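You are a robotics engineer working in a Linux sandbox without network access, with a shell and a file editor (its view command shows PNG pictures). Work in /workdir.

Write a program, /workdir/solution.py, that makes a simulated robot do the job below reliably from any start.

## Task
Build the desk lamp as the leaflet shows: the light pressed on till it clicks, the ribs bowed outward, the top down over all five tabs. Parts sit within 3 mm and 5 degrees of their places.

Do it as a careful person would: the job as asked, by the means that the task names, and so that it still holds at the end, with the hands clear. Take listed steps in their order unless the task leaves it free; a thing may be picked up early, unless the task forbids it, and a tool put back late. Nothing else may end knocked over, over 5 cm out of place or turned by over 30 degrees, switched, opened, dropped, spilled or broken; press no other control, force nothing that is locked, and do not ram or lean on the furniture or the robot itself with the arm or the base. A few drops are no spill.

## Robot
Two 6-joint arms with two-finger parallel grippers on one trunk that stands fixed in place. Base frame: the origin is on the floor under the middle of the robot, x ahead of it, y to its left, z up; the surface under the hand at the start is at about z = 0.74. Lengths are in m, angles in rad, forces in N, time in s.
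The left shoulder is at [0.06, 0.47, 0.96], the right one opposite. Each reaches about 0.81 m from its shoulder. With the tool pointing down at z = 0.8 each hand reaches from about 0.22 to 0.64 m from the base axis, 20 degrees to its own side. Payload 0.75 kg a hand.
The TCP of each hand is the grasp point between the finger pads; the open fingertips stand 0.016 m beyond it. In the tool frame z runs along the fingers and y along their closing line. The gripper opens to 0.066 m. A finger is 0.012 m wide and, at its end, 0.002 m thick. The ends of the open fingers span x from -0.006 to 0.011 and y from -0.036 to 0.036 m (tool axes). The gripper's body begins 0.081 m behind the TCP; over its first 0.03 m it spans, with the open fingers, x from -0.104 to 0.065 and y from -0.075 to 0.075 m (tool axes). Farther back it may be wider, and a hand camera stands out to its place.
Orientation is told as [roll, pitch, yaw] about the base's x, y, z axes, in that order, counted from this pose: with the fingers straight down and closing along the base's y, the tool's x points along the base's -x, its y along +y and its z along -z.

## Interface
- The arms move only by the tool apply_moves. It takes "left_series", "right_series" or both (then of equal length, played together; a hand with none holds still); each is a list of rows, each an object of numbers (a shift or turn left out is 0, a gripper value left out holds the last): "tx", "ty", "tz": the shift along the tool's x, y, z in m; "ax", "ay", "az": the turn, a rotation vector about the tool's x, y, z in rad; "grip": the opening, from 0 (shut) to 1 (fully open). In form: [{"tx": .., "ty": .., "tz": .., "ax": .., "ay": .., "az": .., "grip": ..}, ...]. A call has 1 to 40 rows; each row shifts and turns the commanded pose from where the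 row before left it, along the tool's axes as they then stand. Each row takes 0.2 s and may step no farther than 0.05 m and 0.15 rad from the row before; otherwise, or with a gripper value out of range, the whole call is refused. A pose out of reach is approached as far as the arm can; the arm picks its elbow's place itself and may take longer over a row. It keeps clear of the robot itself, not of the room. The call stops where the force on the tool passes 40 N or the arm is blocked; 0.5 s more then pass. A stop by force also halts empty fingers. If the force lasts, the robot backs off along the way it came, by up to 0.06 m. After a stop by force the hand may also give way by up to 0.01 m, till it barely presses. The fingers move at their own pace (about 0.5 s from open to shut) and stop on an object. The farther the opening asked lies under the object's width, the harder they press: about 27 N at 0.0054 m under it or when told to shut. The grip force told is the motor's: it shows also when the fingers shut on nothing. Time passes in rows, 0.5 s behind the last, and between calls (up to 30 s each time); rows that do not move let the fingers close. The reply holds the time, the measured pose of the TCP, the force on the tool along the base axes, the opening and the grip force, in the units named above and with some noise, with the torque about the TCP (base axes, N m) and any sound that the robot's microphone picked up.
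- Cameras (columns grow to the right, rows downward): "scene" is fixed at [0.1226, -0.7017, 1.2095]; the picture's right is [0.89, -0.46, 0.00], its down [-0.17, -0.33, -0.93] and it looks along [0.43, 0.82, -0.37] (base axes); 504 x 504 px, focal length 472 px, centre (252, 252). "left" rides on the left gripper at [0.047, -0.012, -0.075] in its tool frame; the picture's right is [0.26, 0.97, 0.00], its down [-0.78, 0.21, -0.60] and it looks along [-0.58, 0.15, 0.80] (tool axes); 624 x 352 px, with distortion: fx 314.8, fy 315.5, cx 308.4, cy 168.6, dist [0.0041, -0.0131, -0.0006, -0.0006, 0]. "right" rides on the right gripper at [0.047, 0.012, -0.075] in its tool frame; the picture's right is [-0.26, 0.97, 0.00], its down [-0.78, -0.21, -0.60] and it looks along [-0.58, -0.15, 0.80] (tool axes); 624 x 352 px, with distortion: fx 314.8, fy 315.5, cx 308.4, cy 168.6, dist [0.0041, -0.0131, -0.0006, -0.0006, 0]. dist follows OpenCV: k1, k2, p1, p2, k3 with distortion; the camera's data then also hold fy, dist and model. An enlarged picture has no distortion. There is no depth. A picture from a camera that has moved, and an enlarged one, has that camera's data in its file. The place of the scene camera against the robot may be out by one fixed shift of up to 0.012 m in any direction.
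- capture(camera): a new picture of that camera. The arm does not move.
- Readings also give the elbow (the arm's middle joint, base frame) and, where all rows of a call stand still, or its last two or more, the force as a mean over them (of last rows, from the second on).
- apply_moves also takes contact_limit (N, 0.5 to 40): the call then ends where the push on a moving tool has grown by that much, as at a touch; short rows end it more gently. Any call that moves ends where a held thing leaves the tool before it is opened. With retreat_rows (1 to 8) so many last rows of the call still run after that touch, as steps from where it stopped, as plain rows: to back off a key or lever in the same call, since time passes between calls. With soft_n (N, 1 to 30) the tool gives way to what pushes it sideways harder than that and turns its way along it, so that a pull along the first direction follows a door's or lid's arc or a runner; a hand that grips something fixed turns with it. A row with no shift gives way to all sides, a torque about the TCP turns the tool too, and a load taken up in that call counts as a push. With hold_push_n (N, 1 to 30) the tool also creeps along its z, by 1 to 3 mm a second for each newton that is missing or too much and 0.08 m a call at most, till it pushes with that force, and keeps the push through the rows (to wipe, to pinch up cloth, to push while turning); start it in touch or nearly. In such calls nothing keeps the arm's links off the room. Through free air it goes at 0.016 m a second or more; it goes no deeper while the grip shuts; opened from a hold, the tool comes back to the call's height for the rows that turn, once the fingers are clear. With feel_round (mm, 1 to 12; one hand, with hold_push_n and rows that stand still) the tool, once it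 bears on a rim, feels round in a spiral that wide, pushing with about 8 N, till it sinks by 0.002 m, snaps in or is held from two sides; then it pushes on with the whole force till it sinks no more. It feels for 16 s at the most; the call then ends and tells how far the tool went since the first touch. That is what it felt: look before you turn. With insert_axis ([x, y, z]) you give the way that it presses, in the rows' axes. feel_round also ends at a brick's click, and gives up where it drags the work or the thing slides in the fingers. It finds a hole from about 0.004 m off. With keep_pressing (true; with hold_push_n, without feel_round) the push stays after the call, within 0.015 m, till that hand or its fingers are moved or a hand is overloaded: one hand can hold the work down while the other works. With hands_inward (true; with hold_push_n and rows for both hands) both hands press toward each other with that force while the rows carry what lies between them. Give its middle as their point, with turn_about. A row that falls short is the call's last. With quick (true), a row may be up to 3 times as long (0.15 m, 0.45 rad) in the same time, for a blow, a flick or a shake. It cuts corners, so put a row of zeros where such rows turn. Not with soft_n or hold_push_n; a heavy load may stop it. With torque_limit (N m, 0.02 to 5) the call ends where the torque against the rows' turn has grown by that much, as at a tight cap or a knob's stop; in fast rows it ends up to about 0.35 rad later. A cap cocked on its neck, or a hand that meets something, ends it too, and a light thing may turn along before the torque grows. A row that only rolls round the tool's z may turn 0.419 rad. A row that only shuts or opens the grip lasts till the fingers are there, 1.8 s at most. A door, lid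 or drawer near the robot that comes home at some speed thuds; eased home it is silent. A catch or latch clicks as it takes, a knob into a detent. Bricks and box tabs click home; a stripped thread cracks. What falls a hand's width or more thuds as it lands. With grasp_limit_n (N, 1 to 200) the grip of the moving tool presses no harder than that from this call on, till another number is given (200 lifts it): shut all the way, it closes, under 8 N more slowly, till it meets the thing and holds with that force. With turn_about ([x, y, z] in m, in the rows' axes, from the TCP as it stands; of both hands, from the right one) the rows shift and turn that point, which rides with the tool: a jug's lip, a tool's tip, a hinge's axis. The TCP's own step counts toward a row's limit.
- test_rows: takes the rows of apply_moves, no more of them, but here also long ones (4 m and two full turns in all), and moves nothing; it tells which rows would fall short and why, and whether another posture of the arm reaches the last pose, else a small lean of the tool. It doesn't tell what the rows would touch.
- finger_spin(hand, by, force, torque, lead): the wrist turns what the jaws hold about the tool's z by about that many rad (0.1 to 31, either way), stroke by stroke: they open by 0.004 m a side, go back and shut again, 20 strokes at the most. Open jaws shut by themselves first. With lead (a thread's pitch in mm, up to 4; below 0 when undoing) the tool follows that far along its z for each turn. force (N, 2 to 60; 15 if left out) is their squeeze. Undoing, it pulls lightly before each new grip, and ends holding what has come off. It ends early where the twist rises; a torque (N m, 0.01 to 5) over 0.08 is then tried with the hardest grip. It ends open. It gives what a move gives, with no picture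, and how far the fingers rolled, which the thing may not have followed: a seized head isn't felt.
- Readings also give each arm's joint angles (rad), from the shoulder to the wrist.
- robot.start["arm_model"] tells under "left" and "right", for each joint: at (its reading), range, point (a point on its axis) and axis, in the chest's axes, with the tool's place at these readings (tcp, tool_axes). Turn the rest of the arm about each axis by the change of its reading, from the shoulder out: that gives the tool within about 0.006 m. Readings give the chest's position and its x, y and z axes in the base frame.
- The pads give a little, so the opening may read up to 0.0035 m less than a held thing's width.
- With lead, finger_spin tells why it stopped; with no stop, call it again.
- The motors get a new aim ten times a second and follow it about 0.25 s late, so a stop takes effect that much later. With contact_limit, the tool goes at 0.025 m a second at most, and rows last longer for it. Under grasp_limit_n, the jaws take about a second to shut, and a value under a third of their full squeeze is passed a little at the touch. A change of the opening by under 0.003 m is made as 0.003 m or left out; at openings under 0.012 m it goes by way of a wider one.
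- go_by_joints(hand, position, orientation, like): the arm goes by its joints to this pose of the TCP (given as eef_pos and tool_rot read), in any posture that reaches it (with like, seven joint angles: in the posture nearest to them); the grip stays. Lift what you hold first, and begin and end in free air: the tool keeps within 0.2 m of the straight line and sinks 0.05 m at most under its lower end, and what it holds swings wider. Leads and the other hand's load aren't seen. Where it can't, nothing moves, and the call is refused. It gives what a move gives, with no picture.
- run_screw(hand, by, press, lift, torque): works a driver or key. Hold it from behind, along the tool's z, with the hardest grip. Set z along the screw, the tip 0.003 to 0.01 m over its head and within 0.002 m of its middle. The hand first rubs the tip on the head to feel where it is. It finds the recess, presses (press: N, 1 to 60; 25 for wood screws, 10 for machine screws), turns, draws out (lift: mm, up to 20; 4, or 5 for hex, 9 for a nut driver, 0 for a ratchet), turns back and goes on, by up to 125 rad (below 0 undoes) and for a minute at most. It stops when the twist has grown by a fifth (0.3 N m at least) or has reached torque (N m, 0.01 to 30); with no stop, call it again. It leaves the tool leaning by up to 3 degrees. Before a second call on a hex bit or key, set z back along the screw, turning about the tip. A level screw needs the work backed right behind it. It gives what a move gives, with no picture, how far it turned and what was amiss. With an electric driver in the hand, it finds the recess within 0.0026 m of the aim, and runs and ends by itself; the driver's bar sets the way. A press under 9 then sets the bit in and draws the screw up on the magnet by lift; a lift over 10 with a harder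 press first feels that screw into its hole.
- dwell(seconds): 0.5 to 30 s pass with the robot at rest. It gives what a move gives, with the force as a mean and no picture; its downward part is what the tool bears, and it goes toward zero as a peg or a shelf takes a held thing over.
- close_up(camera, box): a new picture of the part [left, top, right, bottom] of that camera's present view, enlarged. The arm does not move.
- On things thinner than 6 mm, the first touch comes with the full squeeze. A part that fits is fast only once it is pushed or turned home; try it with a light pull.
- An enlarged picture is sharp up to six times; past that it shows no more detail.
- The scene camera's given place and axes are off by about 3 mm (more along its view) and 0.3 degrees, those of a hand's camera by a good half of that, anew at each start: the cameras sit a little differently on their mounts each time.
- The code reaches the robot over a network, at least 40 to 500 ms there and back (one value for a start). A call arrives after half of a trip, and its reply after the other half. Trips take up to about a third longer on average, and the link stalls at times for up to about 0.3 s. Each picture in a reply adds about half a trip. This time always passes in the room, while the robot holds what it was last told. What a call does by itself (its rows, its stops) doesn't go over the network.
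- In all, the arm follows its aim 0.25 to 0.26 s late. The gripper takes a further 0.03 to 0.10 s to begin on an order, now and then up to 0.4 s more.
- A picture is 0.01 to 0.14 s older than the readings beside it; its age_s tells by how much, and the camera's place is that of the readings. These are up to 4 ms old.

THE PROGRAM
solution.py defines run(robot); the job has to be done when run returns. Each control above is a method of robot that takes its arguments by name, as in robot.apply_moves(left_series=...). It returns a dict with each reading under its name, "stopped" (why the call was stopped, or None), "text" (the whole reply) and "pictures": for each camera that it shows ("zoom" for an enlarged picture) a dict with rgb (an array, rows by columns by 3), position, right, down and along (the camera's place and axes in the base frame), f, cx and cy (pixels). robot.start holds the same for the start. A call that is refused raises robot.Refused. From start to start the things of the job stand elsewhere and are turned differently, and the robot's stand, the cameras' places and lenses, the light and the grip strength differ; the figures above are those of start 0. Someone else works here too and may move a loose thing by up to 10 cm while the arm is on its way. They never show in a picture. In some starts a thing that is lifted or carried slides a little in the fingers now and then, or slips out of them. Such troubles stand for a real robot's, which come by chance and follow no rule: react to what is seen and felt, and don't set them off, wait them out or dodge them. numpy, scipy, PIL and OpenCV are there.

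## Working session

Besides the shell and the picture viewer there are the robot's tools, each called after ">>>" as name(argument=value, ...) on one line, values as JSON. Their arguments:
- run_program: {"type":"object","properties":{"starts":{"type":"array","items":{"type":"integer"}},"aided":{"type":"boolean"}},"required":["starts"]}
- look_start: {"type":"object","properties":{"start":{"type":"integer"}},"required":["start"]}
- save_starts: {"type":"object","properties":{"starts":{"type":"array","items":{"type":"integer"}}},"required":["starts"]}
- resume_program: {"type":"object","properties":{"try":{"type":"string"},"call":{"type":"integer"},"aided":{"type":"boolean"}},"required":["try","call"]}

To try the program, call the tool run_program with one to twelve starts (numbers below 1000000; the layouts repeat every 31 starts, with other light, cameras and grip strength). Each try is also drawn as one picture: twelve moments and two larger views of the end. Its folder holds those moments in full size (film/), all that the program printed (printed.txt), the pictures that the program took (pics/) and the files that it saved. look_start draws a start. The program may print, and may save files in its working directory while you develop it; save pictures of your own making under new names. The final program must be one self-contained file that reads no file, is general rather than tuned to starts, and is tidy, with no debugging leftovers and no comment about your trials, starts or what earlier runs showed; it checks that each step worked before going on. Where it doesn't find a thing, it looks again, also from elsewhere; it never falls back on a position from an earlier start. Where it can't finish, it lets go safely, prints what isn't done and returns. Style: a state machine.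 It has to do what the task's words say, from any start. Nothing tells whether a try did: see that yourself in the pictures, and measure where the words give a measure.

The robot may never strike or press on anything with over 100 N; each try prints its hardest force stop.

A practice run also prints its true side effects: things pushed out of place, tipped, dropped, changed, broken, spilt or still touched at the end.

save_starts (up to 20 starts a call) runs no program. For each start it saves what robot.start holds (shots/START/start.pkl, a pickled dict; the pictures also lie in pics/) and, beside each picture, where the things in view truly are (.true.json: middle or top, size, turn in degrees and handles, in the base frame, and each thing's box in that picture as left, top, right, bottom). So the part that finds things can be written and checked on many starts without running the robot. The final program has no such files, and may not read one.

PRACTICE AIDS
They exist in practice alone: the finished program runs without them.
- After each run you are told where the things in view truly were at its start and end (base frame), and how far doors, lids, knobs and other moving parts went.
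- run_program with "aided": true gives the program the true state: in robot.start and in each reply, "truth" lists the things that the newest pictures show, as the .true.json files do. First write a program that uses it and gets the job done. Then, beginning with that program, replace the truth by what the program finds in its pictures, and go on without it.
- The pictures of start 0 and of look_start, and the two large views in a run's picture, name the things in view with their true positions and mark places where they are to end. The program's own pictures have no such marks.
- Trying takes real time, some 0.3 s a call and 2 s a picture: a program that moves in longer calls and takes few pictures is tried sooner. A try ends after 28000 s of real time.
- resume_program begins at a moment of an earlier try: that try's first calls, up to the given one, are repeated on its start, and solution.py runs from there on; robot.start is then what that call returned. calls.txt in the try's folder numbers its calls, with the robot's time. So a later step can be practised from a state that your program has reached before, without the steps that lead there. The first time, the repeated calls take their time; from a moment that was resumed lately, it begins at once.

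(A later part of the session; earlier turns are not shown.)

View /workdir/my/scenes0.png

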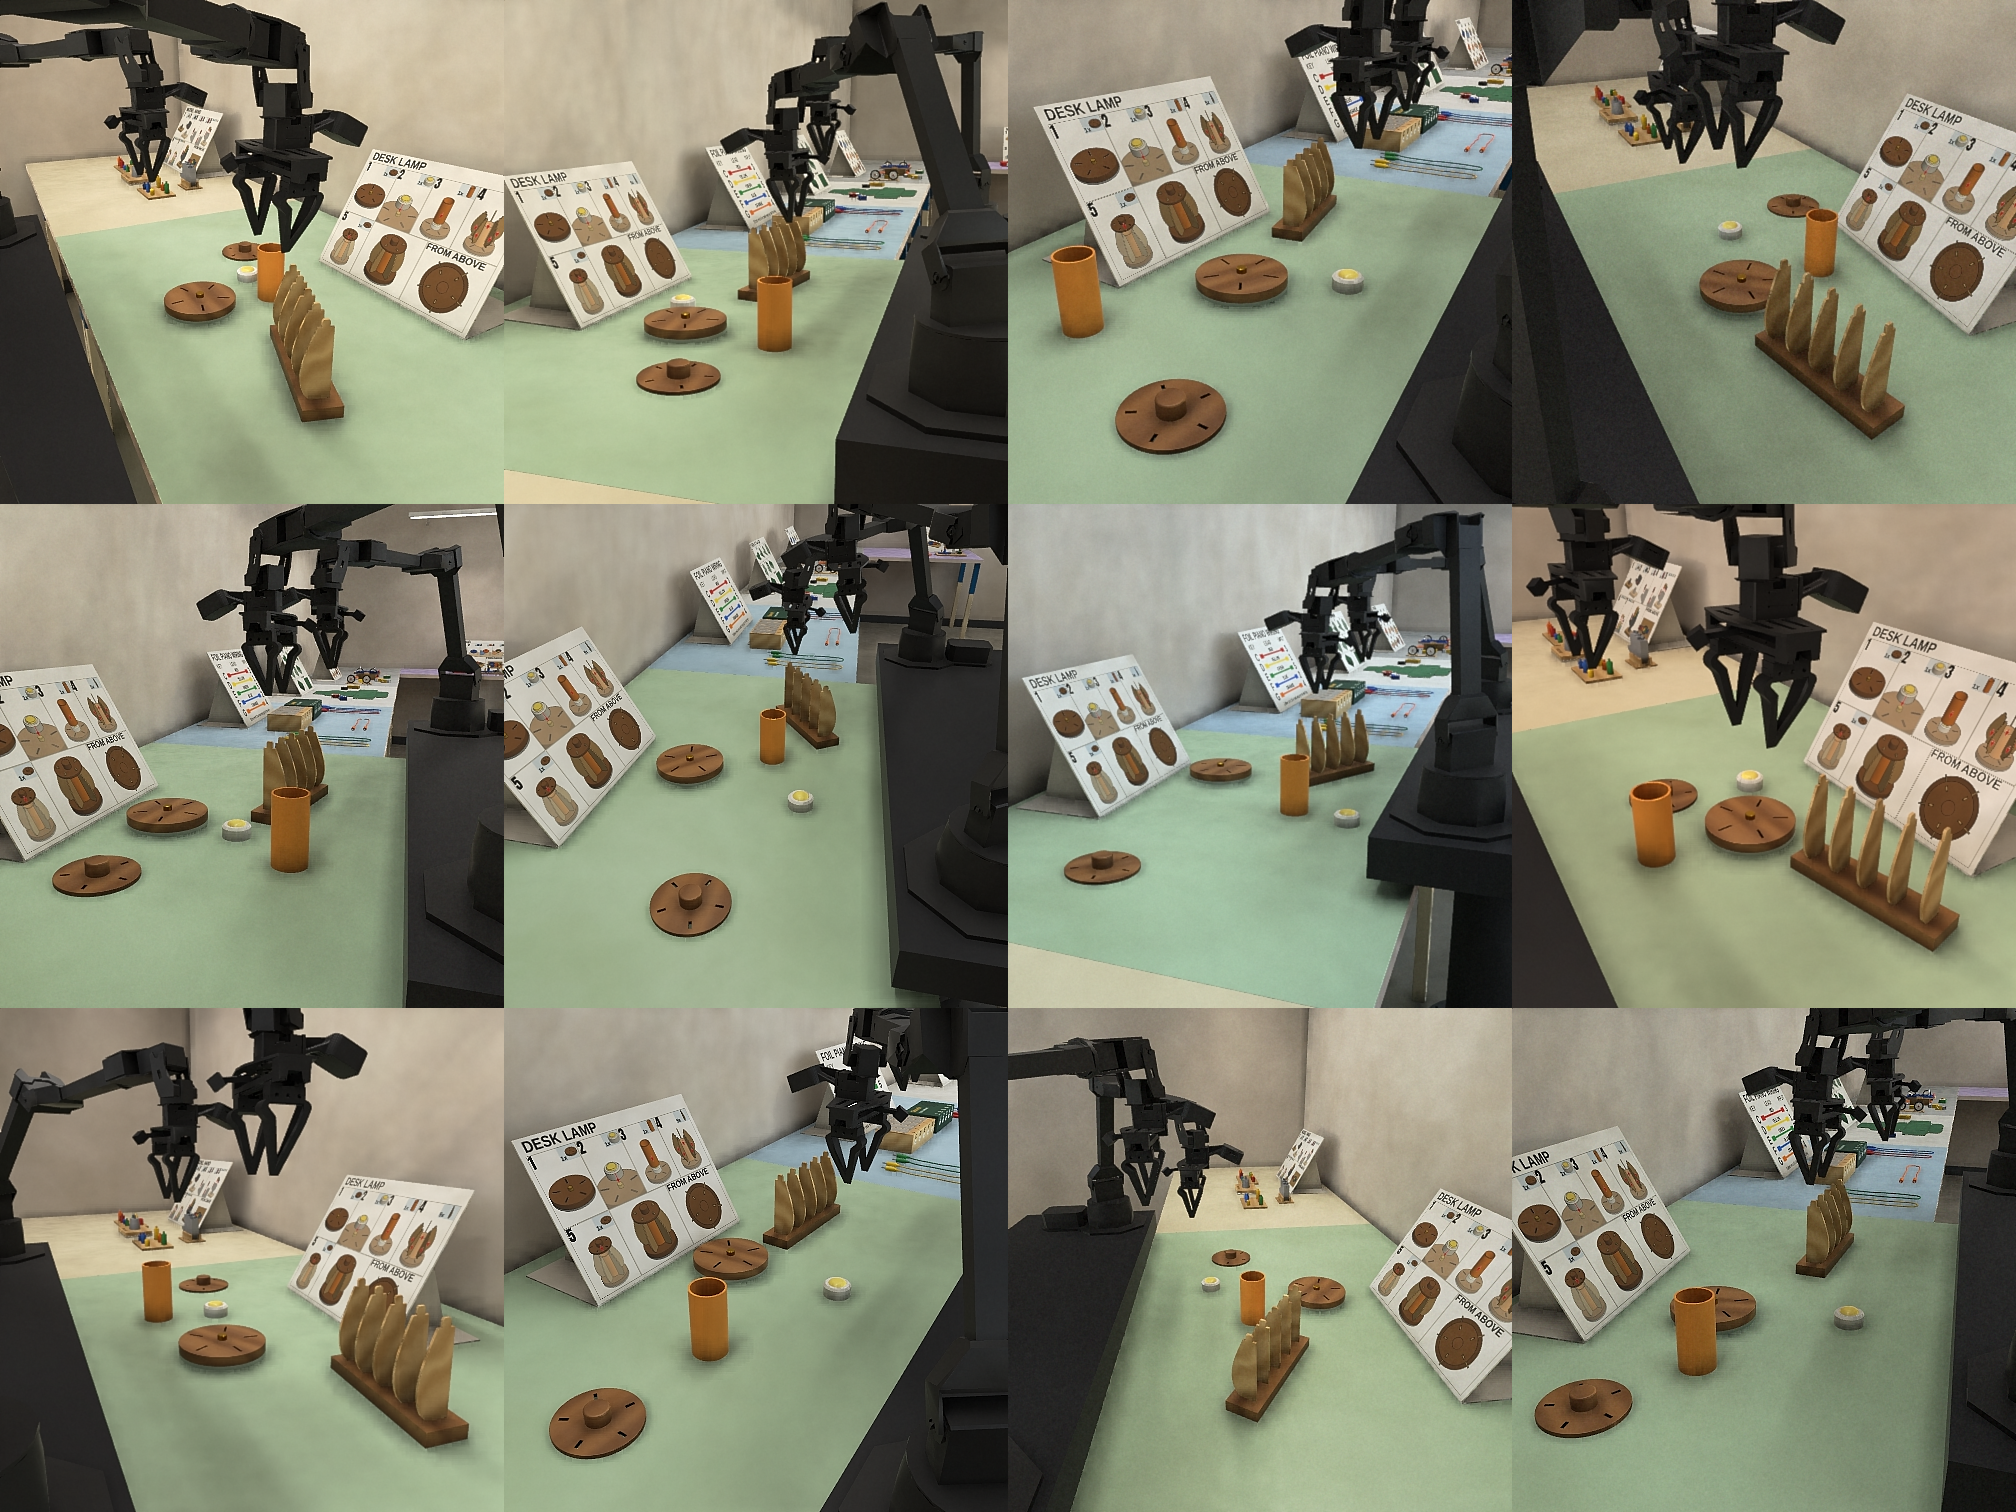

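```bash
cd /workdir; cat > /tmp/lay2.py <<'E'
import json,glob,pickle,numpy as np
import matplotlib
E
python3 /tmp/lay2.py; cat > /tmp/lay.py <<'E'
import json,glob,pickle,numpy as np
for s in range(31):
    th={}
    for c in ['scene','left','right']:
        t=json.load(open(f'shots/{s}/pics/000_{c}.true.json'))['things']
        for x in t:
            th[x['name']]=x
    d=pickle.load(open(f'shots/{s}/start.pkl','rb'))
    f=lambda n:('%.2f,%5.2f,%4d'%(th[n]['centre'][0],th[n]['centre'][1],th[n]['yaw'])) if n in th else '-'
    print('%2d'%s,' | '.join(n.split()[-1]+' '+f(n) for n in ['lamp base','puck light','shade tube','lamp top','slotted block','leaflet']), '| rib',th['plywood rib']['yaw'],'| cam',np.round(d['pictures']['scene']['position'],2), int(d['pictures']['scene']['f']), set(th)-set(['lamp base','puck light','shade tube','lamp top','slotted block','leaflet','plywood rib']), th['lamp base']['size'], th['lamp base']['foot_top_z'][0])
E
python3 /tmp/lay.py
```

```text
 0 base 0.43, 0.10, -87 | light 0.57, 0.17,  45 | tube 0.58, 0.07,-148 | top 0.64, 0.32,  76 | block 0.49,-0.18,-109 | leaflet - | rib 161.0 | cam [ 0.12 -0.7   1.21] 472 set() [0.144, 0.144, 0.033] 0.74
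 1 base 0.53, 0.08, -87 | light 0.59,-0.05,-113 | tube 0.36, 0.12, -89 | top 0.46, 0.29, -80 | block 0.45,-0.25,-102 | leaflet - | rib 168.0 | cam [0.09 1.16 1.11] 692 set() [0.144, 0.144, 0.033] 0.74
 2 base 0.50, 0.17,  63 | light 0.35, 0.09, -85 | tube 0.63, 0.38, -87 | top 0.42, 0.47, -96 | block 0.54,-0.15, -84 | leaflet 0.74, 0.04, -97 | rib -174.0 | cam [0.08 0.89 1.18] 596 set() [0.144, 0.144, 0.033] 0.74
 3 base 0.42, 0.03, 138 | light 0.49, 0.24,  58 | tube 0.58, 0.04, -25 | top 0.67, 0.30, 114 | block 0.42,-0.21, -79 | leaflet - | rib -169.0 | cam [ 0.09 -0.67  1.27] 542 set() [0.144, 0.144, 0.033] 0.74
 4 base 0.59, 0.12, -97 | light 0.45, 0.15,-143 | tube 0.34, 0.23,   1 | top 0.59, 0.35,-100 | block 0.39,-0.03,-103 | leaflet - | rib 167.0 | cam [0.2  0.95 1.08] 534 set() [0.144, 0.144, 0.033] 0.74
 5 base 0.58, 0.13,-130 | light 0.33, 0.22,  13 | tube 0.41, 0.05, -73 | top 0.46, 0.50, -91 | block 0.36,-0.13, -56 | leaflet - | rib -146.0 | cam [0.26 0.98 1.28] 477 set() [0.144, 0.144, 0.033] 0.74
 6 base 0.62, 0.10,  81 | light 0.27, 0.31, -42 | tube 0.39, 0.28,-164 | top 0.59, 0.64,  50 | block 0.38, 0.02,-122 | leaflet - | rib 148.0 | cam [0.01 1.52 1.2 ] 692 set() [0.144, 0.144, 0.033] 0.74
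 7 base 0.48, 0.01, -84 | light 0.56, 0.14,-127 | tube 0.33, 0.03, 179 | top 0.41, 0.18,  -2 | block 0.54,-0.21, -77 | leaflet - | rib -167.0 | cam [ 0.11 -0.65  1.24] 559 set() [0.144, 0.144, 0.033] 0.74
 8 base 0.41,-0.03, -63 | light 0.46, 0.15,-118 | tube 0.35, 0.18,-128 | top 0.51, 0.36, 125 | block 0.56,-0.27, -95 | leaflet 0.76, 0.05, -95 | rib 175.0 | cam [ 0.12 -0.79  1.09] 517 set() [0.144, 0.144, 0.033] 0.74
 9 base 0.59, 0.04,-177 | light 0.38, 0.03,  63 | tube 0.47, 0.28,   5 | top 0.50, 0.48, -94 | block 0.56,-0.19, -93 | leaflet - | rib 177.0 | cam [0.04 0.83 1.27] 566 set() [0.144, 0.144, 0.033] 0.74
10 base 0.62, 0.09,-130 | light 0.36, 0.18,  96 | tube 0.45, 0.01,  98 | top 0.42, 0.36, -88 | block 0.46,-0.18,-125 | leaflet - | rib 145.0 | cam [ 0.36 -0.76  1.24] 395 set() [0.144, 0.144, 0.033] 0.74
11 base 0.56, 0.23,  13 | light 0.34, 0.18,-138 | tube 0.52, 0.38, 107 | top 0.62, 0.52, -34 | block 0.44,-0.11, -94 | leaflet - | rib 176.0 | cam [0.19 1.06 1.2 ] 595 set() [0.144, 0.144, 0.033] 0.74
12 base 0.33, 0.13,-176 | light 0.40, 0.26, -61 | tube 0.56, 0.19,-163 | top 0.67, 0.46, -41 | block 0.48,-0.06,-106 | leaflet - | rib 164.0 | cam [-0.51 -1.56  1.71] 692 set() [0.144, 0.144, 0.033] 0.74
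13 base 0.49, 0.07,-142 | light 0.49, 0.27, 123 | tube 0.64, 0.29, -35 | top 0.46, 0.43,-149 | block 0.46,-0.17, -92 | leaflet 0.75,-0.03, -87 | rib 178.0 | cam [ 0.   -1.    1.32] 692 set() [0.144, 0.144, 0.033] 0.74
14 base 0.35, 0.11, 115 | light 0.57, 0.12,  74 | tube 0.55, 0.23, -22 | top 0.49, 0.40, -19 | block 0.52,-0.16, -67 | leaflet - | rib -157.0 | cam [-0.02 -1.09  1.12] 624 set() [0.144, 0.144, 0.033] 0.74
15 base 0.41, 0.14,-120 | light 0.59, 0.08,-114 | tube 0.42, 0.30,-173 | top 0.55, 0.40, 162 | block 0.45,-0.10, -85 | leaflet - | rib -175.0 | cam [-0.45 -0.59  1.2 ] 692 set() [0.144, 0.144, 0.033] 0.74
16 base 0.50, 0.26,  81 | light 0.58, 0.12, 154 | tube 0.34, 0.31,   9 | top 0.39, 0.56, 164 | block 0.43, 0.01,-117 | leaflet - | rib 153.0 | cam [-0.04  1.01  1.19] 653 set() [0.144, 0.144, 0.033] 0.74
17 base 0.42, 0.15,  76 | light 0.59, 0.08, -98 | tube 0.40, 0.01, -89 | top 0.57, 0.41,  66 | block - | leaflet - | rib 166.0 | cam [-0.22 -1.38  1.17] 692 set() [0.144, 0.144, 0.033] 0.74
18 base 0.54,-0.01,  56 | light 0.42, 0.16,  -4 | tube 0.34, 0.26, -20 | top 0.57, 0.32,  35 | block - | leaflet - | rib -172.0 | cam [-0.03 -1.08  1.2 ] 692 set() [0.144, 0.144, 0.033] 0.74
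19 base 0.56, 0.12,  93 | light 0.59, 0.31, 105 | tube 0.38,-0.04,  88 | top 0.45, 0.37,  58 | block 0.38,-0.19,-126 | leaflet - | rib 144.0 | cam [0.17 0.24 1.8 ] 478 set() [0.144, 0.144, 0.033] 0.74
20 base 0.62, 0.10,  11 | light 0.39, 0.22,   0 | tube 0.53, 0.43, -60 | top 0.38, 0.34, -10 | block 0.42,-0.00, -87 | leaflet - | rib -177.0 | cam [-0.38  1.41  1.53] 692 set() [0.144, 0.144, 0.033] 0.74
21 base 0.48,-0.01, -93 | light 0.35, 0.33,-135 | tube 0.24, 0.08, -14 | top 0.51, 0.17,  52 | block 0.57,-0.24,-122 | leaflet - | rib 148.0 | cam [0.25 0.8  1.17] 589 set() [0.144, 0.144, 0.033] 0.74
22 base 0.42, 0.07,  82 | light 0.49, 0.19, -93 | tube 0.61, 0.07,   0 | top 0.35, 0.36, 128 | block 0.43,-0.18,-112 | leaflet - | rib 158.0 | cam [-1.06 -1.83  1.52] 692 set() [0.144, 0.144, 0.033] 0.74
23 base 0.60, 0.19, -25 | light 0.43, 0.32, 146 | tube 0.44, 0.10,-126 | top 0.57, 0.46, -78 | block 0.37,-0.10, -96 | leaflet - | rib 174.0 | cam [-0.02  0.9   1.27] 526 set() [0.144, 0.144, 0.033] 0.74
24 base 0.37, 0.07, 165 | light 0.34,-0.10,  62 | tube 0.52,-0.10, 162 | top 0.36, 0.28,  30 | block 0.43,-0.28, -54 | leaflet - | rib -144.0 | cam [0.49 0.81 1.19] 505 set() [0.144, 0.144, 0.033] 0.74
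25 base 0.34, 0.07, 152 | light 0.55,-0.01, 102 | tube 0.55, 0.27, 142 | top 0.54, 0.45,  98 | block 0.42,-0.16,-114 | leaflet - | rib 156.0 | cam [-0.5  -0.6   1.36] 692 set() [0.144, 0.144, 0.033] 0.74
26 base 0.44, 0.01,  27 | light 0.63, 0.21,-111 | tube 0.63, 0.05,  13 | top 0.58, 0.35, 113 | block 0.41,-0.23, -63 | leaflet - | rib -153.0 | cam [0.33 0.85 1.24] 507 set() [0.144, 0.144, 0.033] 0.74
27 base 0.40, 0.01, 154 | light 0.57, 0.15,-128 | tube 0.54, 0.06,  90 | top 0.58, 0.35,-171 | block 0.49,-0.26,-120 | leaflet - | rib 150.0 | cam [-0.18  1.5   1.39] 692 set() [0.144, 0.144, 0.033] 0.74
28 base 0.54, 0.16,  80 | light 0.31, 0.18, 172 | tube 0.56, 0.33,-163 | top 0.54, 0.48,-114 | block - | leaflet - | rib 173.0 | cam [0.01 0.91 1.09] 575 set() [0.144, 0.144, 0.033] 0.74
29 base 0.53, 0.15,-110 | light 0.35, 0.08, 168 | tube 0.29, 0.25,  75 | top 0.47, 0.37, -87 | block 0.39,-0.10, -88 | leaflet - | rib -178.0 | cam [0.11 0.87 1.24] 542 set() [0.144, 0.144, 0.033] 0.74
30 base 0.41, 0.27,  90 | light 0.36, 0.06,-165 | tube 0.55, 0.19, -28 | top 0.55, 0.50, 128 | block 0.45,-0.11,-110 | leaflet 0.75, 0.24, -89 | rib 160.0 | cam [-0.14  1.3   1.15] 692 set() [0.144, 0.144, 0.033] 0.74Traceback (most recent call last):
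  File "/tmp/lay2.py", line 2, in <module>
    import matplotlib
ModuleNotFoundError: No module named 'matplotlib'
```

View /workdir/my/scenes1.png

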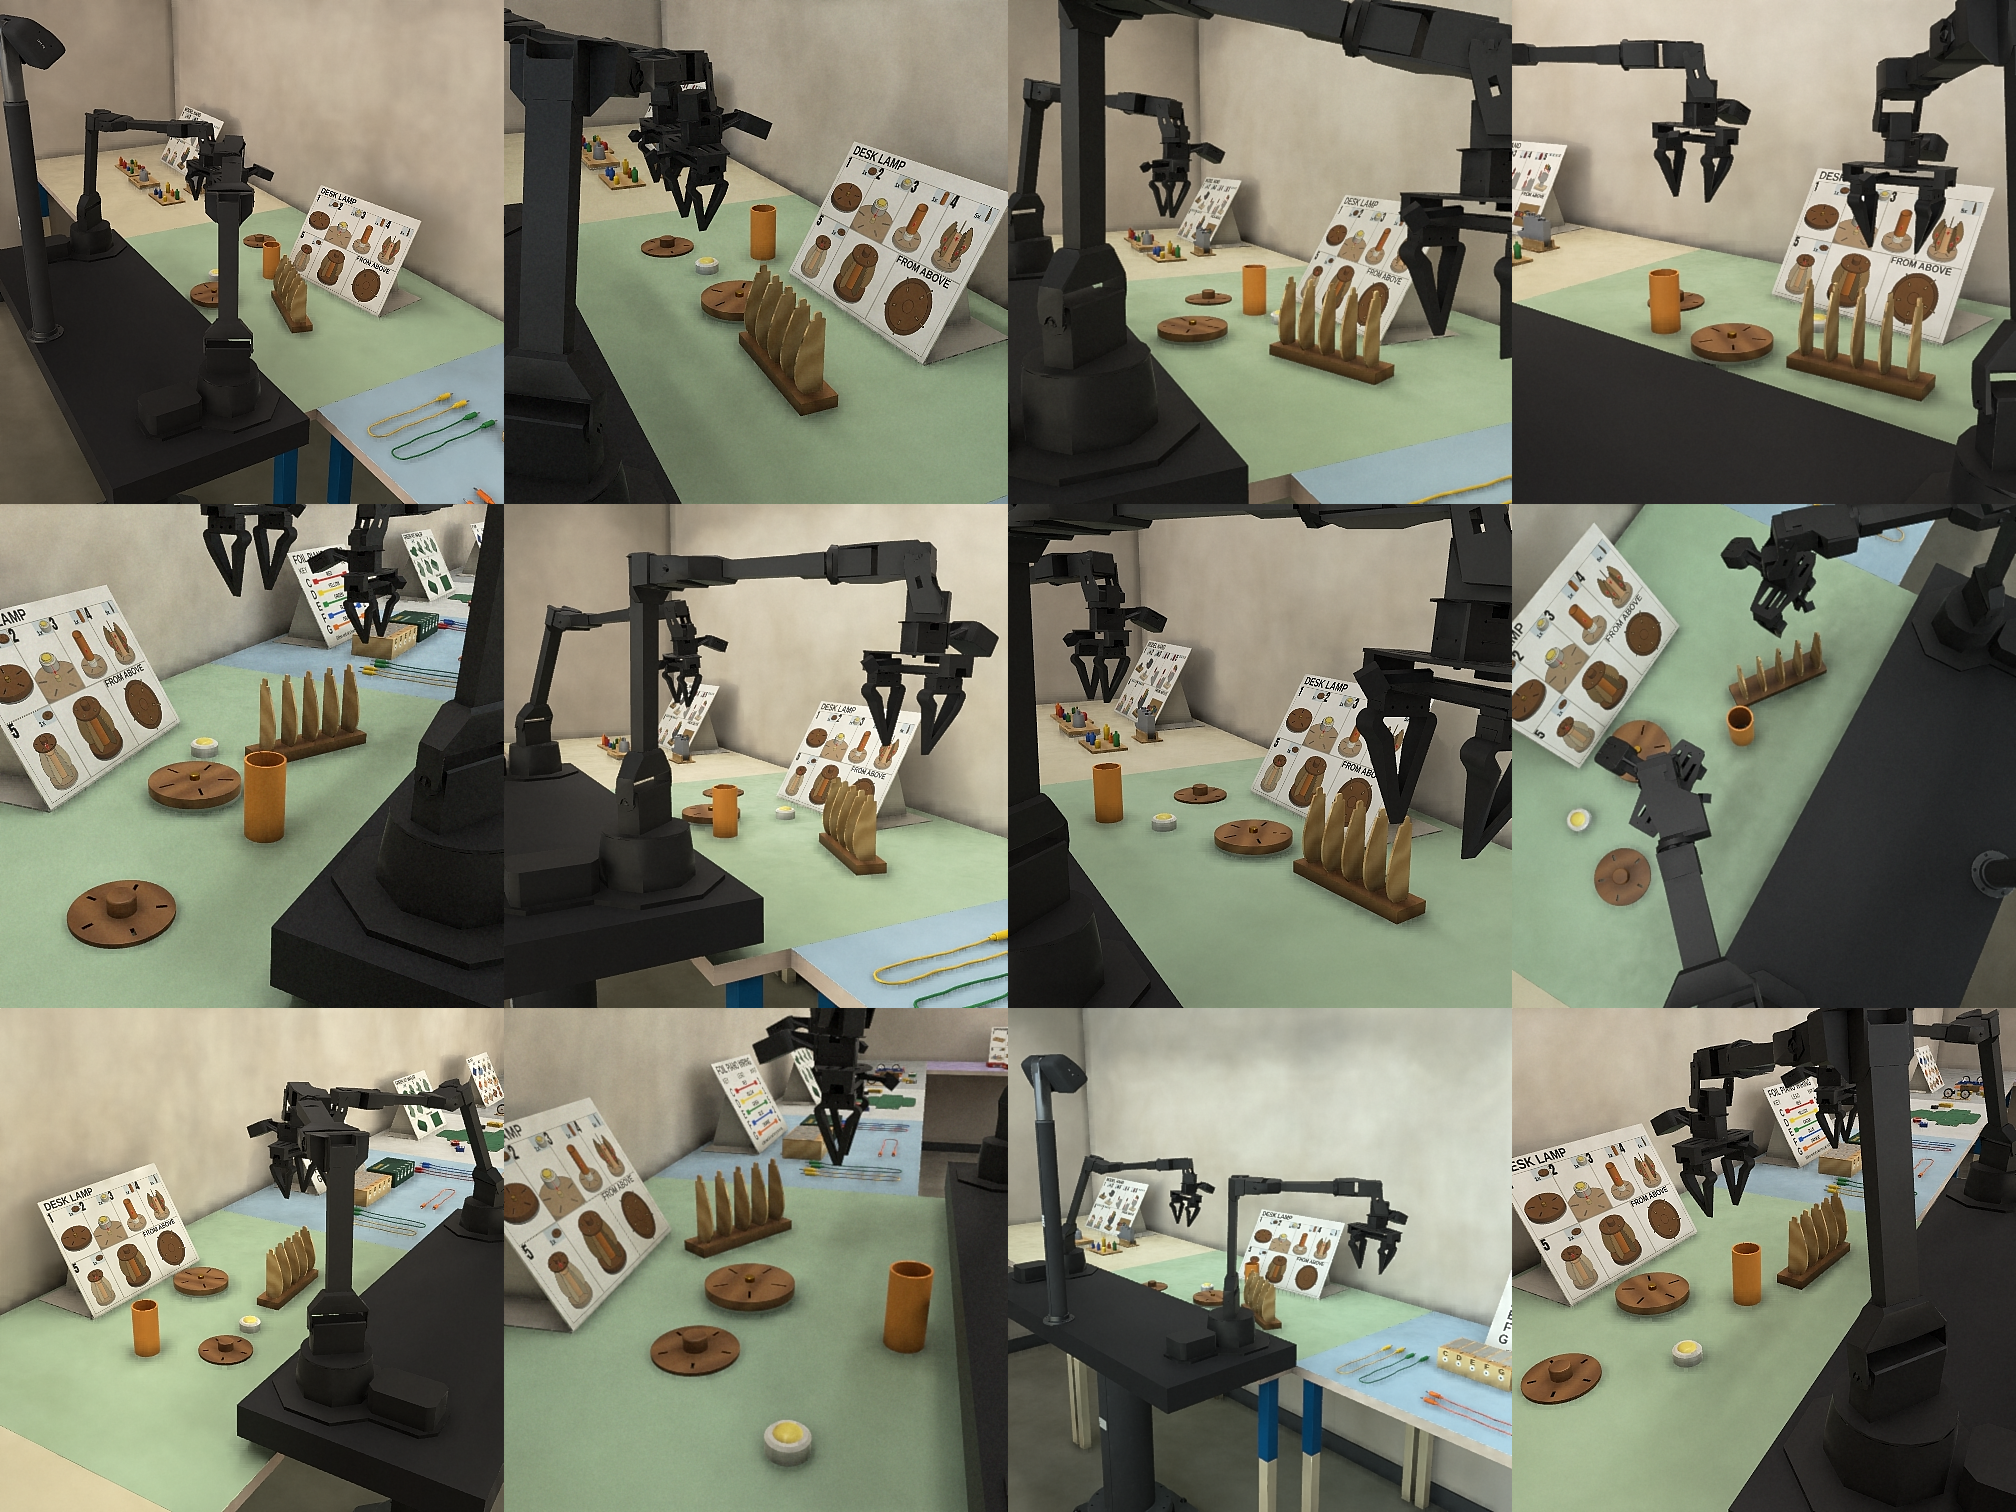

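```bash
cd /workdir; cat > solution.py <<'E'
import numpy as np, time
from PIL import Image
def run(robot):
    boxes={'leaf':[20,70,270,300],'leaf1':[25,100,150,225],'leaf2':[110,70,235,195],'leaf3':[70,170,195,295],'leaf4':[160,140,270,250],'ribs':[250,135,355,240],'base':[180,225,290,335],'puck':[315,255,365,305],'top':[100,360,225,485],'tube':[20,240,125,345]}
    for k,b in boxes.items():
        r=robot.close_up(camera='scene',box=b)
        p=r['pictures']['zoom']
        print(k,{a:(v.shape if a=='rgb' else v) for a,v in p.items()}, r.keys())
        Image.fromarray(p['rgb']).save(f'z_{k}.png')
    print(r['text'])
    print(dir(robot))
E
```

```text
(no output)
```

>>> run_program(starts=[2])

```text
start 2: the program ran to its end; ended at 5 s after 10 calls; force stops 0; side effects: none; picture: runs/004_start2/film.png
truly, at the start (base frame, m): lamp base middle [0.503, 0.165, 0.756], turned 63.0 degrees; shade tube middle [0.634, 0.378, 0.795], turned -87.0 degrees; plywood rib middle [0.519, -0.062, 0.816], turned -174.0 degrees; plywood rib middle [0.524, -0.107, 0.816], turned -174.0 degrees; plywood rib middle [0.528, -0.153, 0.816], turned -174.0 degrees; plywood rib middle [0.533, -0.199, 0.816], turned -174.0 degrees; plywood rib middle [0.537, -0.245, 0.816], turned -174.0 degrees; lamp top middle [0.416, 0.473, 0.753], turned -96.0 degrees; puck light middle [0.355, 0.092, 0.753], turned -85.0 degrees; slotted block middle [0.535, -0.153, 0.75], turned -84.0 degrees; leaflet middle [0.737, 0.045, 0.873], turned -97.0 degrees
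truly, at the end (base frame, m): lamp base middle [0.503, 0.165, 0.756], turned 63.0 degrees; shade tube middle [0.634, 0.378, 0.795], turned -87.0 degrees; plywood rib middle [0.519, -0.062, 0.816], turned -174.0 degrees; plywood rib middle [0.524, -0.107, 0.816], turned -174.0 degrees; plywood rib middle [0.528, -0.153, 0.816], turned -174.0 degrees; plywood rib middle [0.533, -0.199, 0.816], turned -174.0 degrees; plywood rib middle [0.537, -0.245, 0.816], turned -174.0 degrees; lamp top middle [0.416, 0.473, 0.753], turned -96.0 degrees; puck light middle [0.355, 0.092, 0.753], turned -85.0 degrees; slotted block middle [0.535, -0.153, 0.75], turned -84.0 degrees; leaflet middle [0.737, 0.045, 0.873], turned -97.0 degrees
, -0.9148]), 'along': array([ 0.4301, -0.8074, -0.404 ]), 'f': 2734.5, 'cx': 421.5, 'cy': 513.2, 'age_s': 0.033, 'rgb': (504, 504, 3)} dict_keys(['stopped', 'text', '4.58 times; it has an f, cx and cy of its own', 'pictures'])
ribs {'position': array([0.076 , 0.8948, 1.1765]), 'right': array([-0.8826, -0.4702,  0.    ]), 'down': array([-0.1899,  0.3565, -0.9148]), 'along': array([ 0.4301, -0.8074, -0.404 ]), 'f': 2864.7, 'cx': 9.6, 'cy': 561.6, 'age_s': 0.034, 'rgb': (504, 504, 3)} dict_keys(['stopped', 'text', '4.80 times; it has an f, cx and cy of its own', 'pictures'])
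base {'position': array([0.076 , 0.8948, 1.1765]), 'right': array([-0.8826, -0.4702,  0.    ]), 'down': array([-0.1899,  0.3565, -0.9148]), 'along': array([ 0.4301, -0.8074, -0.404 ]), 'f': 2734.5, 'cx': 329.9, 'cy': 123.7, 'age_s': 0.046, 'rgb': (504, 504, 3)} dict_keys(['stopped', 'text', '4.58 times; it has an f, cx and cy of its own', 'pictures'])
puck {'position': array([0.076 , 0.8948, 1.1765]), 'right': array([-0.8826, -0.4702,  0.    ]), 'down': array([-0.1899,  0.3565, -0.9148]), 'along': array([ 0.4301, -0.8074, -0.404 ]), 'f': 6016.0, 'cx': -635.0, 'cy': -30.2, 'age_s': 0.031, 'rgb': (504, 504, 3)} dict_keys(['stopped', 'text', '10.08 times; it has an f, cx and cy of its own', 'pictures'])
top {'position': array([0.076 , 0.8948, 1.1765]), 'right': array([-0.8826, -0.4702,  0.    ]), 'down': array([-0.1899,  0.3565, -0.9148]), 'along': array([ 0.4301, -0.8074, -0.404 ]), 'f': 2406.4, 'cx': 612.9, 'cy': -435.5, 'age_s': 0.036, 'rgb': (504, 504, 3)} dict_keys(['stopped', 'text', '4.03 times; it has an f, cx and cy of its own', 'pictures'])
tube {'position': array([0.076 , 0.8948, 1.1765]), 'right': array([-0.8826, -0.4702,  0.    ]), 'down': array([-0.1899,  0.3565, -0.9148]), 'along': array([ 0.4301, -0.8074, -0.404 ]), 'f': 2864.7, 'cx': 1113.6, 'cy': 57.6, 'age_s': 0.044, 'rgb': (504, 504, 3)} dict_keys(['stopped', 'text', '4.80 times; it has an f, cx and cy of its own', 'pictures'])
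4.80 times; it has an f, cx and cy of its own
['Refused', '__class__', '__delattr__', '__dict__', '__dir__', '__doc__', '__eq__', '__firstlineno__', '__format__', '__ge__', '__getattr__', '__getattribute__', '__getstate__', '__gt__', '__hash__', '__init__', '__init_subclass__', '__le__', '__lt__', '__module__', '__ne__', '__new__', '__reduce__', '__reduce_ex__', '__repr__', '__setattr__', '__sizeof__', '__static_attributes__', '__str__', '__subclasshook__', '__weakref__', '_answer', '_n', 'start']
```

```bash
cd /workdir; ls -R runs/004_start2 | head -60; cat runs/004_start2/calls.txt; cat > my/montage.py <<'E'
import sys
from PIL import Image
out=sys.argv[1]; cols=int(sys.argv[2]); fs=sys.argv[3:]
ims=[Image.open(f).convert('RGB') for f in fs]
w=max(i.width for i in ims); h=max(i.height for i in ims)
rows=(len(ims)+cols-1)//cols
W=Image.new('RGB',(w*cols,h*rows))
for k,i in enumerate(ims): W.paste(i,(w*(k%cols),h*(k//cols)))
W.save(out)
E
D=$(dirname $(find runs/004_start2 -name z_leaf.png)); python3 my/montage.py my/m.png 3 $D/z_leaf1.png $D/z_leaf2.png $D/z_leaf3.png $D/z_leaf4.png $D/z_ribs.png $D/z_base.png $D/z_puck.png $D/z_top.png $D/z_tube.png
```

```text
runs/004_start2:
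calls.txt
film
film.png
pics
printed.txt
solution.py
z_base.png
z_leaf.png
z_leaf1.png
z_leaf2.png
z_leaf3.png
z_leaf4.png
z_puck.png
z_ribs.png
z_top.png
z_tube.png

runs/004_start2/film:
00_0s.png
01_0s.png
02_0s.png
03_0s.png
04_0s.png
05_0s.png
06_5s.png
07_5s.png
08_5s.png
09_5s.png
10_5s.png
11_5s.png

runs/004_start2/pics:
000_left.json
000_left.png
000_right.json
000_right.png
000_scene.json
000_scene.png
001_zoom.json
001_zoom.png
002_zoom.json
002_zoom.png
003_zoom.json
003_zoom.png
004_zoom.json
004_zoom.png
005_zoom.json
005_zoom.png
006_zoom.json
006_zoom.png
007_zoom.json
007_zoom.png
008_zoom.json
008_zoom.png
009_zoom.json
009_zoom.png
010_zoom.json
010_zoom.png
1 0.2 s close_up
2 0.7 s close_up
3 1.2 s close_up
4 1.7 s close_up
5 2.1 s close_up
6 2.6 s close_up
7 3.1 s close_up
8 3.7 s close_up
9 4.2 s close_up
10 4.7 s close_up
```

View /workdir/my/m.png

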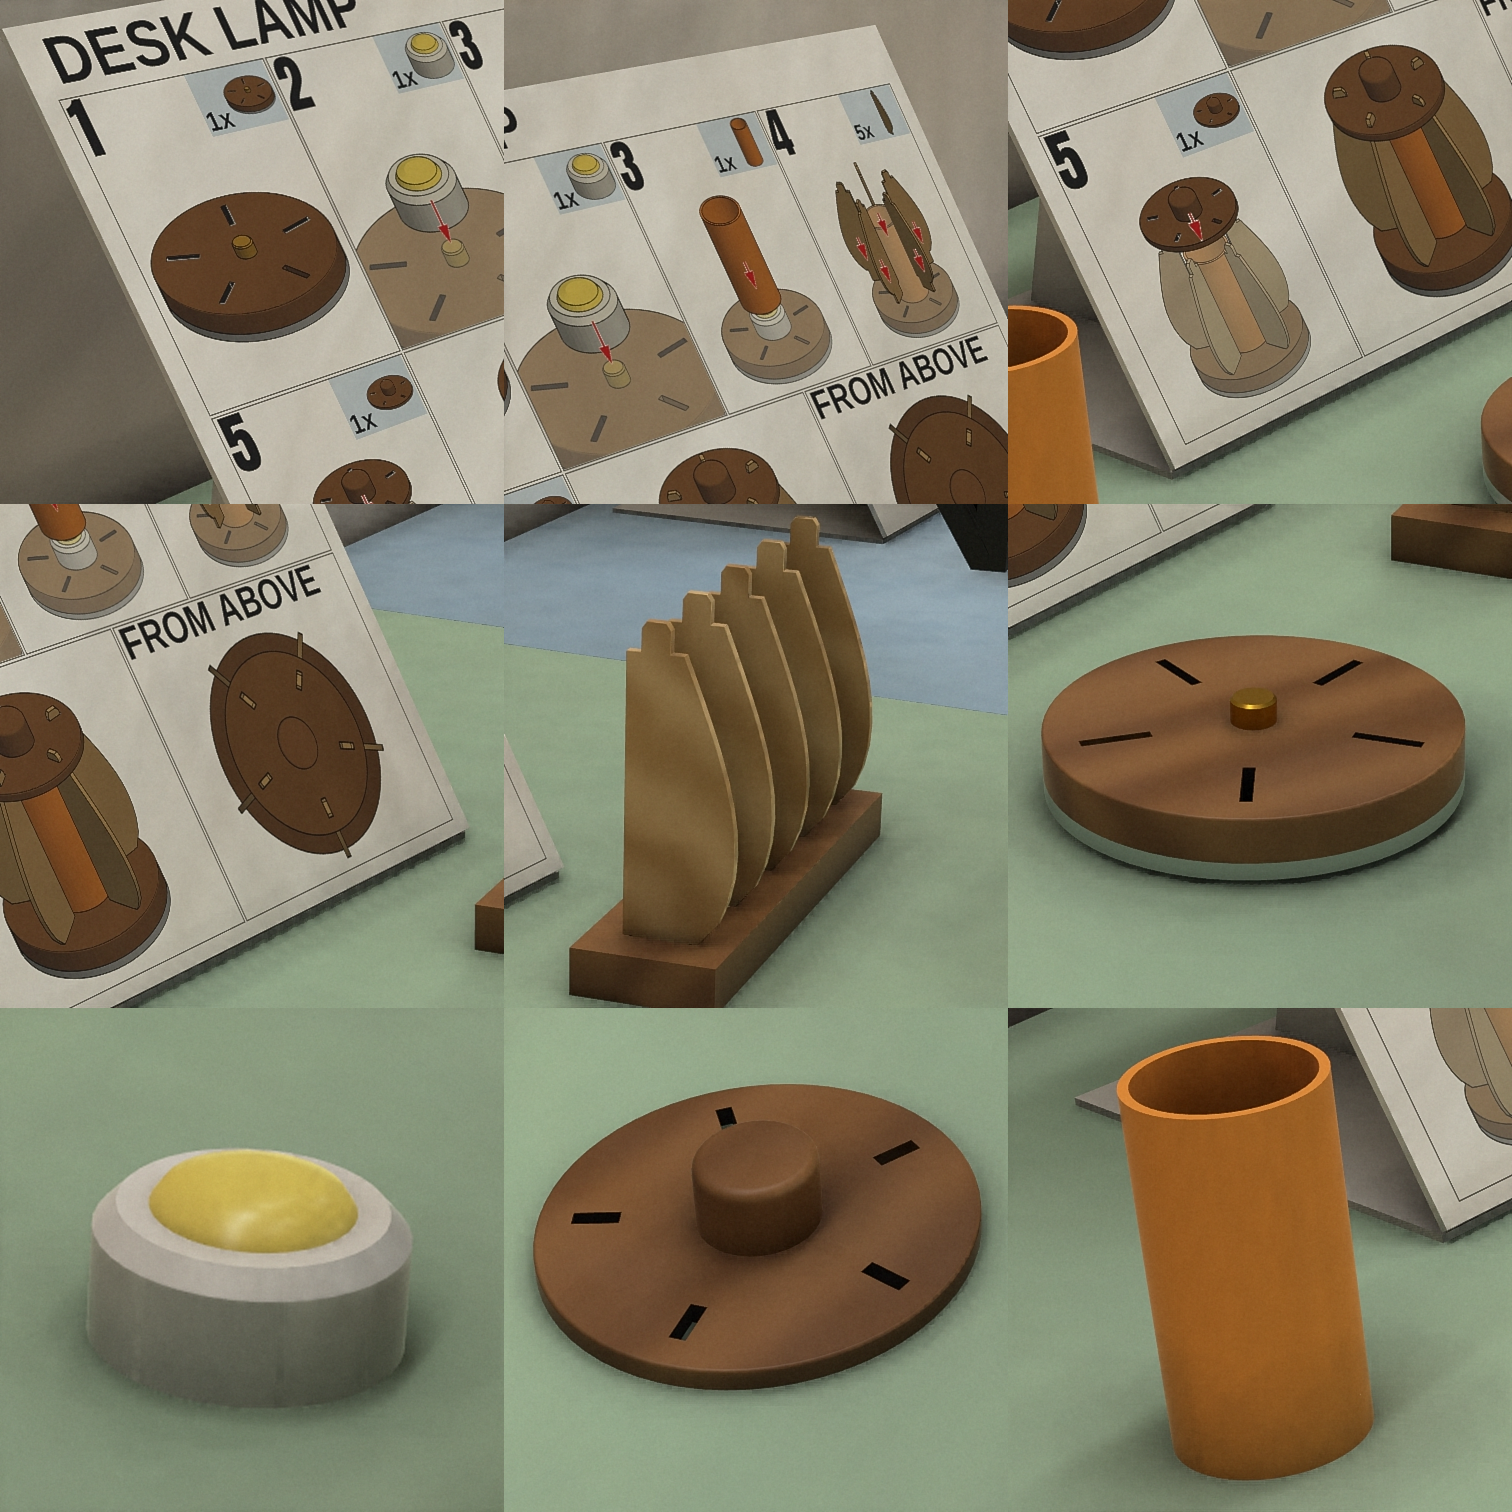

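```bash
cd /workdir; cat > solution.py <<'E'
import numpy as np, time, os, sys, pickle
from scipy.spatial.transform import Rotation as Rot
def run(robot):
    print(os.getcwd(), os.path.exists('/workdir/my/montage.py'), os.cpu_count())
    def show(tag,r,t0):
        print(tag,'real %.2f'%(time.time()-t0),'t',r['time_s'],r['left_eef_pos'],r['left_tool_rot'],r['left_wrist_force'],r['left_joint angles'],r['stopped'],list(r.get('pictures',{}) or {}))
    def mv(tag,rows,**k):
        t0=time.time(); r=robot.apply_moves(left_series=rows,**k); show(tag,r,t0); return r
    r=mv('zero',[{}] if False else [{'tx':0}])
    print(r['text']); print(r.keys())
    mv('zero',[{'tx':0}]*3)
    mv('down',[{'tz':0.02}]*4)
    for i in range(6): mv('x+1',[{'tx':0.001}])
    for i in range(8): mv('x-1',[{'tx':-0.001}])
    for i in range(6): mv('y+1',[{'ty':0.001}])
    for i in range(6): mv('y-1',[{'ty':-0.001}])
    for i in range(6): mv('z-2',[{'tz':-0.002}])
    for i in range(6): mv('z+2',[{'tz':0.002}])
    t0=time.time(); r=robot.dwell(seconds=2); show('dwell',r,t0)
    t0=time.time(); r=robot.capture(camera='left'); print('cap',time.time()-t0,r['text'],r.keys())
    t0=time.time(); r=robot.close_up(camera='left',box=[200,50,400,250]); print('zoom',time.time()-t0,r['text'],{a:(v.shape if a=='rgb' else v) for a,v in r['pictures']['zoom'].items()})
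    t0=time.time(); r=robot.close_up(camera='left',box=[100,100,400,200]); print('zoom',time.time()-t0,r['text'],{a:(v.shape if a=='rgb' else v) for a,v in r['pictures']['zoom'].items()})
    t0=time.time(); r=robot.close_up(camera='left',box=[0,0,624,352]); print('zoom',time.time()-t0,r['text'],{a:(v.shape if a=='rgb' else v) for a,v in r['pictures']['zoom'].items()})
    t0=time.time(); r=robot.test_rows(left_series=[{'tx':-0.3}]); print('test',time.time()-t0,r)
    t0=time.time(); r=robot.go_by_joints(hand='left',position=[0.4,0.2,1.0],orientation=[0,0,0.5]); show('gbj',r,t0); print(r['text'])
E
```

```text
(no output)
```

>>> run_program(starts=[0])

```text
start 0: the program ran to its end; ended at 44 s after 48 calls; force stops 0; side effects: none; picture: runs/005_start0/film.png
truly, at the start (base frame, m): lamp base middle [0.426, 0.095, 0.756], turned -87.0 degrees; shade tube middle [0.576, 0.069, 0.795], turned -148.0 degrees; plywood rib middle [0.513, -0.091, 0.816], turned 161.0 degrees; plywood rib middle [0.499, -0.135, 0.816], turned 161.0 degrees; plywood rib middle [0.484, -0.179, 0.816], turned 161.0 degrees; plywood rib middle [0.469, -0.222, 0.816], turned 161.0 degrees; plywood rib middle [0.455, -0.266, 0.816], turned 161.0 degrees; lamp top middle [0.641, 0.318, 0.753], turned 76.0 degrees; puck light middle [0.574, 0.173, 0.753], turned 45.0 degrees; slotted block middle [0.491, -0.181, 0.75], turned -109.0 degrees
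truly, at the end (base frame, m): lamp base middle [0.426, 0.095, 0.756], turned -87.0 degrees; shade tube middle [0.576, 0.069, 0.795], turned -148.0 degrees; plywood rib middle [0.513, -0.091, 0.816], turned 161.0 degrees; plywood rib middle [0.499, -0.135, 0.816], turned 161.0 degrees; plywood rib middle [0.484, -0.179, 0.816], turned 161.0 degrees; plywood rib middle [0.469, -0.222, 0.816], turned 161.0 degrees; plywood rib middle [0.455, -0.266, 0.816], turned 161.0 degrees; lamp top middle [0.641, 0.318, 0.753], turned 76.0 degrees; puck light middle [0.574, 0.173, 0.753], turned 45.0 degrees; slotted block middle [0.491, -0.181, 0.75], turned -109.0 degrees
.9585] [0.009, 0.005, -0.004] [-0.1, -0.1, 0.3] [0.927, 0.426, 0.0, 1.312, -0.002, 1.412, 0.923] None []
dwell real 1.99 t 41.1 [0.3436, 0.0929, 0.9579] [0.01, 0.005, -0.004] [-0.3, -0.4, 0.9] [0.927, 0.428, 0.0, 1.314, 0.0, 1.412, 0.923] None []
cap 1.069213628768921 taken dict_keys(['stopped', 'text', 'taken', 'pictures'])
zoom 2.300529956817627 1.75 times; it has an f, cx and cy of its own {'position': array([0.2957, 0.0801, 1.0337]), 'right': array([-0.2528,  0.9674,  0.0108]), 'down': array([0.7806, 0.1974, 0.5931]), 'along': array([ 0.5717,  0.1584, -0.805 ]), 'f': 552.4, 'cx': 326.5, 'cy': 207.4, 'age_s': 0.023, 'rgb': (350, 624, 3)}
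zoom 1.176023006439209 2.08 times; it has an f, cx and cy of its own {'position': array([0.2957, 0.0802, 1.0336]), 'right': array([-0.2528,  0.9674,  0.0109]), 'down': array([0.7806, 0.1974, 0.5931]), 'along': array([ 0.5716,  0.1585, -0.8051]), 'f': 654.6, 'cx': 433.3, 'cy': 213.5, 'age_s': 0.034, 'rgb': (350, 624, 3)}
zoom 1.070984125137329 0.98 times; it has an f, cx and cy of its own {'position': array([0.2957, 0.0802, 1.0336]), 'right': array([-0.2529,  0.9674,  0.0111]), 'down': array([0.7807, 0.1973, 0.593 ]), 'along': array([ 0.5715,  0.1586, -0.8051]), 'f': 307.5, 'cx': 307.4, 'cy': 167.0, 'age_s': 0.035, 'rgb': (350, 624, 3)}
test 0.39903783798217773 {'stopped': None, 'text': 'left hand would fall short: row 1 (row 1: the arm is stretched; short by 0.153 m and 0.0 rad; no clear posture reaches the last pose from here)', 'left hand would fall short': 'row 1 (row 1: the arm is stretched; short by 0.153 m and 0.0 rad; no clear posture reaches the last pose from here)', 'pictures': {}}
gbj real 1.03 t 43.7 [0.4011, 0.1993, 0.9873] [0.028, 0.012, 0.497] [2.6, -2.8, 0.6] [0.67, 0.297, 0.0, 1.415, 0.0, 1.459, 1.166] None []
time_s: 43.7
left_eef_pos: [0.4011, 0.1993, 0.9873]
left_tool_rot: [0.028, 0.012, 0.497]
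left_wrist_force: [2.6, -2.8, 0.6]
left_moment: [-0.01, 0.02, -0.03]
left_grip_width: 0.066
left_gripper_force: 0.1
left_joint angles: [0.67, 0.297, 0.0, 1.415, 0.0, 1.459, 1.166]
left_elbow: [0.173, 0.38, 1.229]
right_eef_pos: [0.3964, -0.246, 1.0151]
right_tool_rot: [-0.012, 0.017, 0.005]
right_wrist_force: [0.7, 0.8, -0.6]
right_moment: [0.02, -0.06, -0.03]
right_grip_width: 0.066
right_gripper_force: 0.0
right_joint angles: [0.588, 0.173, 0.0, 1.501, 0.0, 1.491, 0.581]
right_elbow: [0.1518, -0.4089, 1.2451]
chest position: [-0.0, 0.0, 0.9599]
chest axes: [[1.0, 0.0, 0.0], [0.0, 1.0, 0.0], [0.0, 0.0, 1.0]]
```

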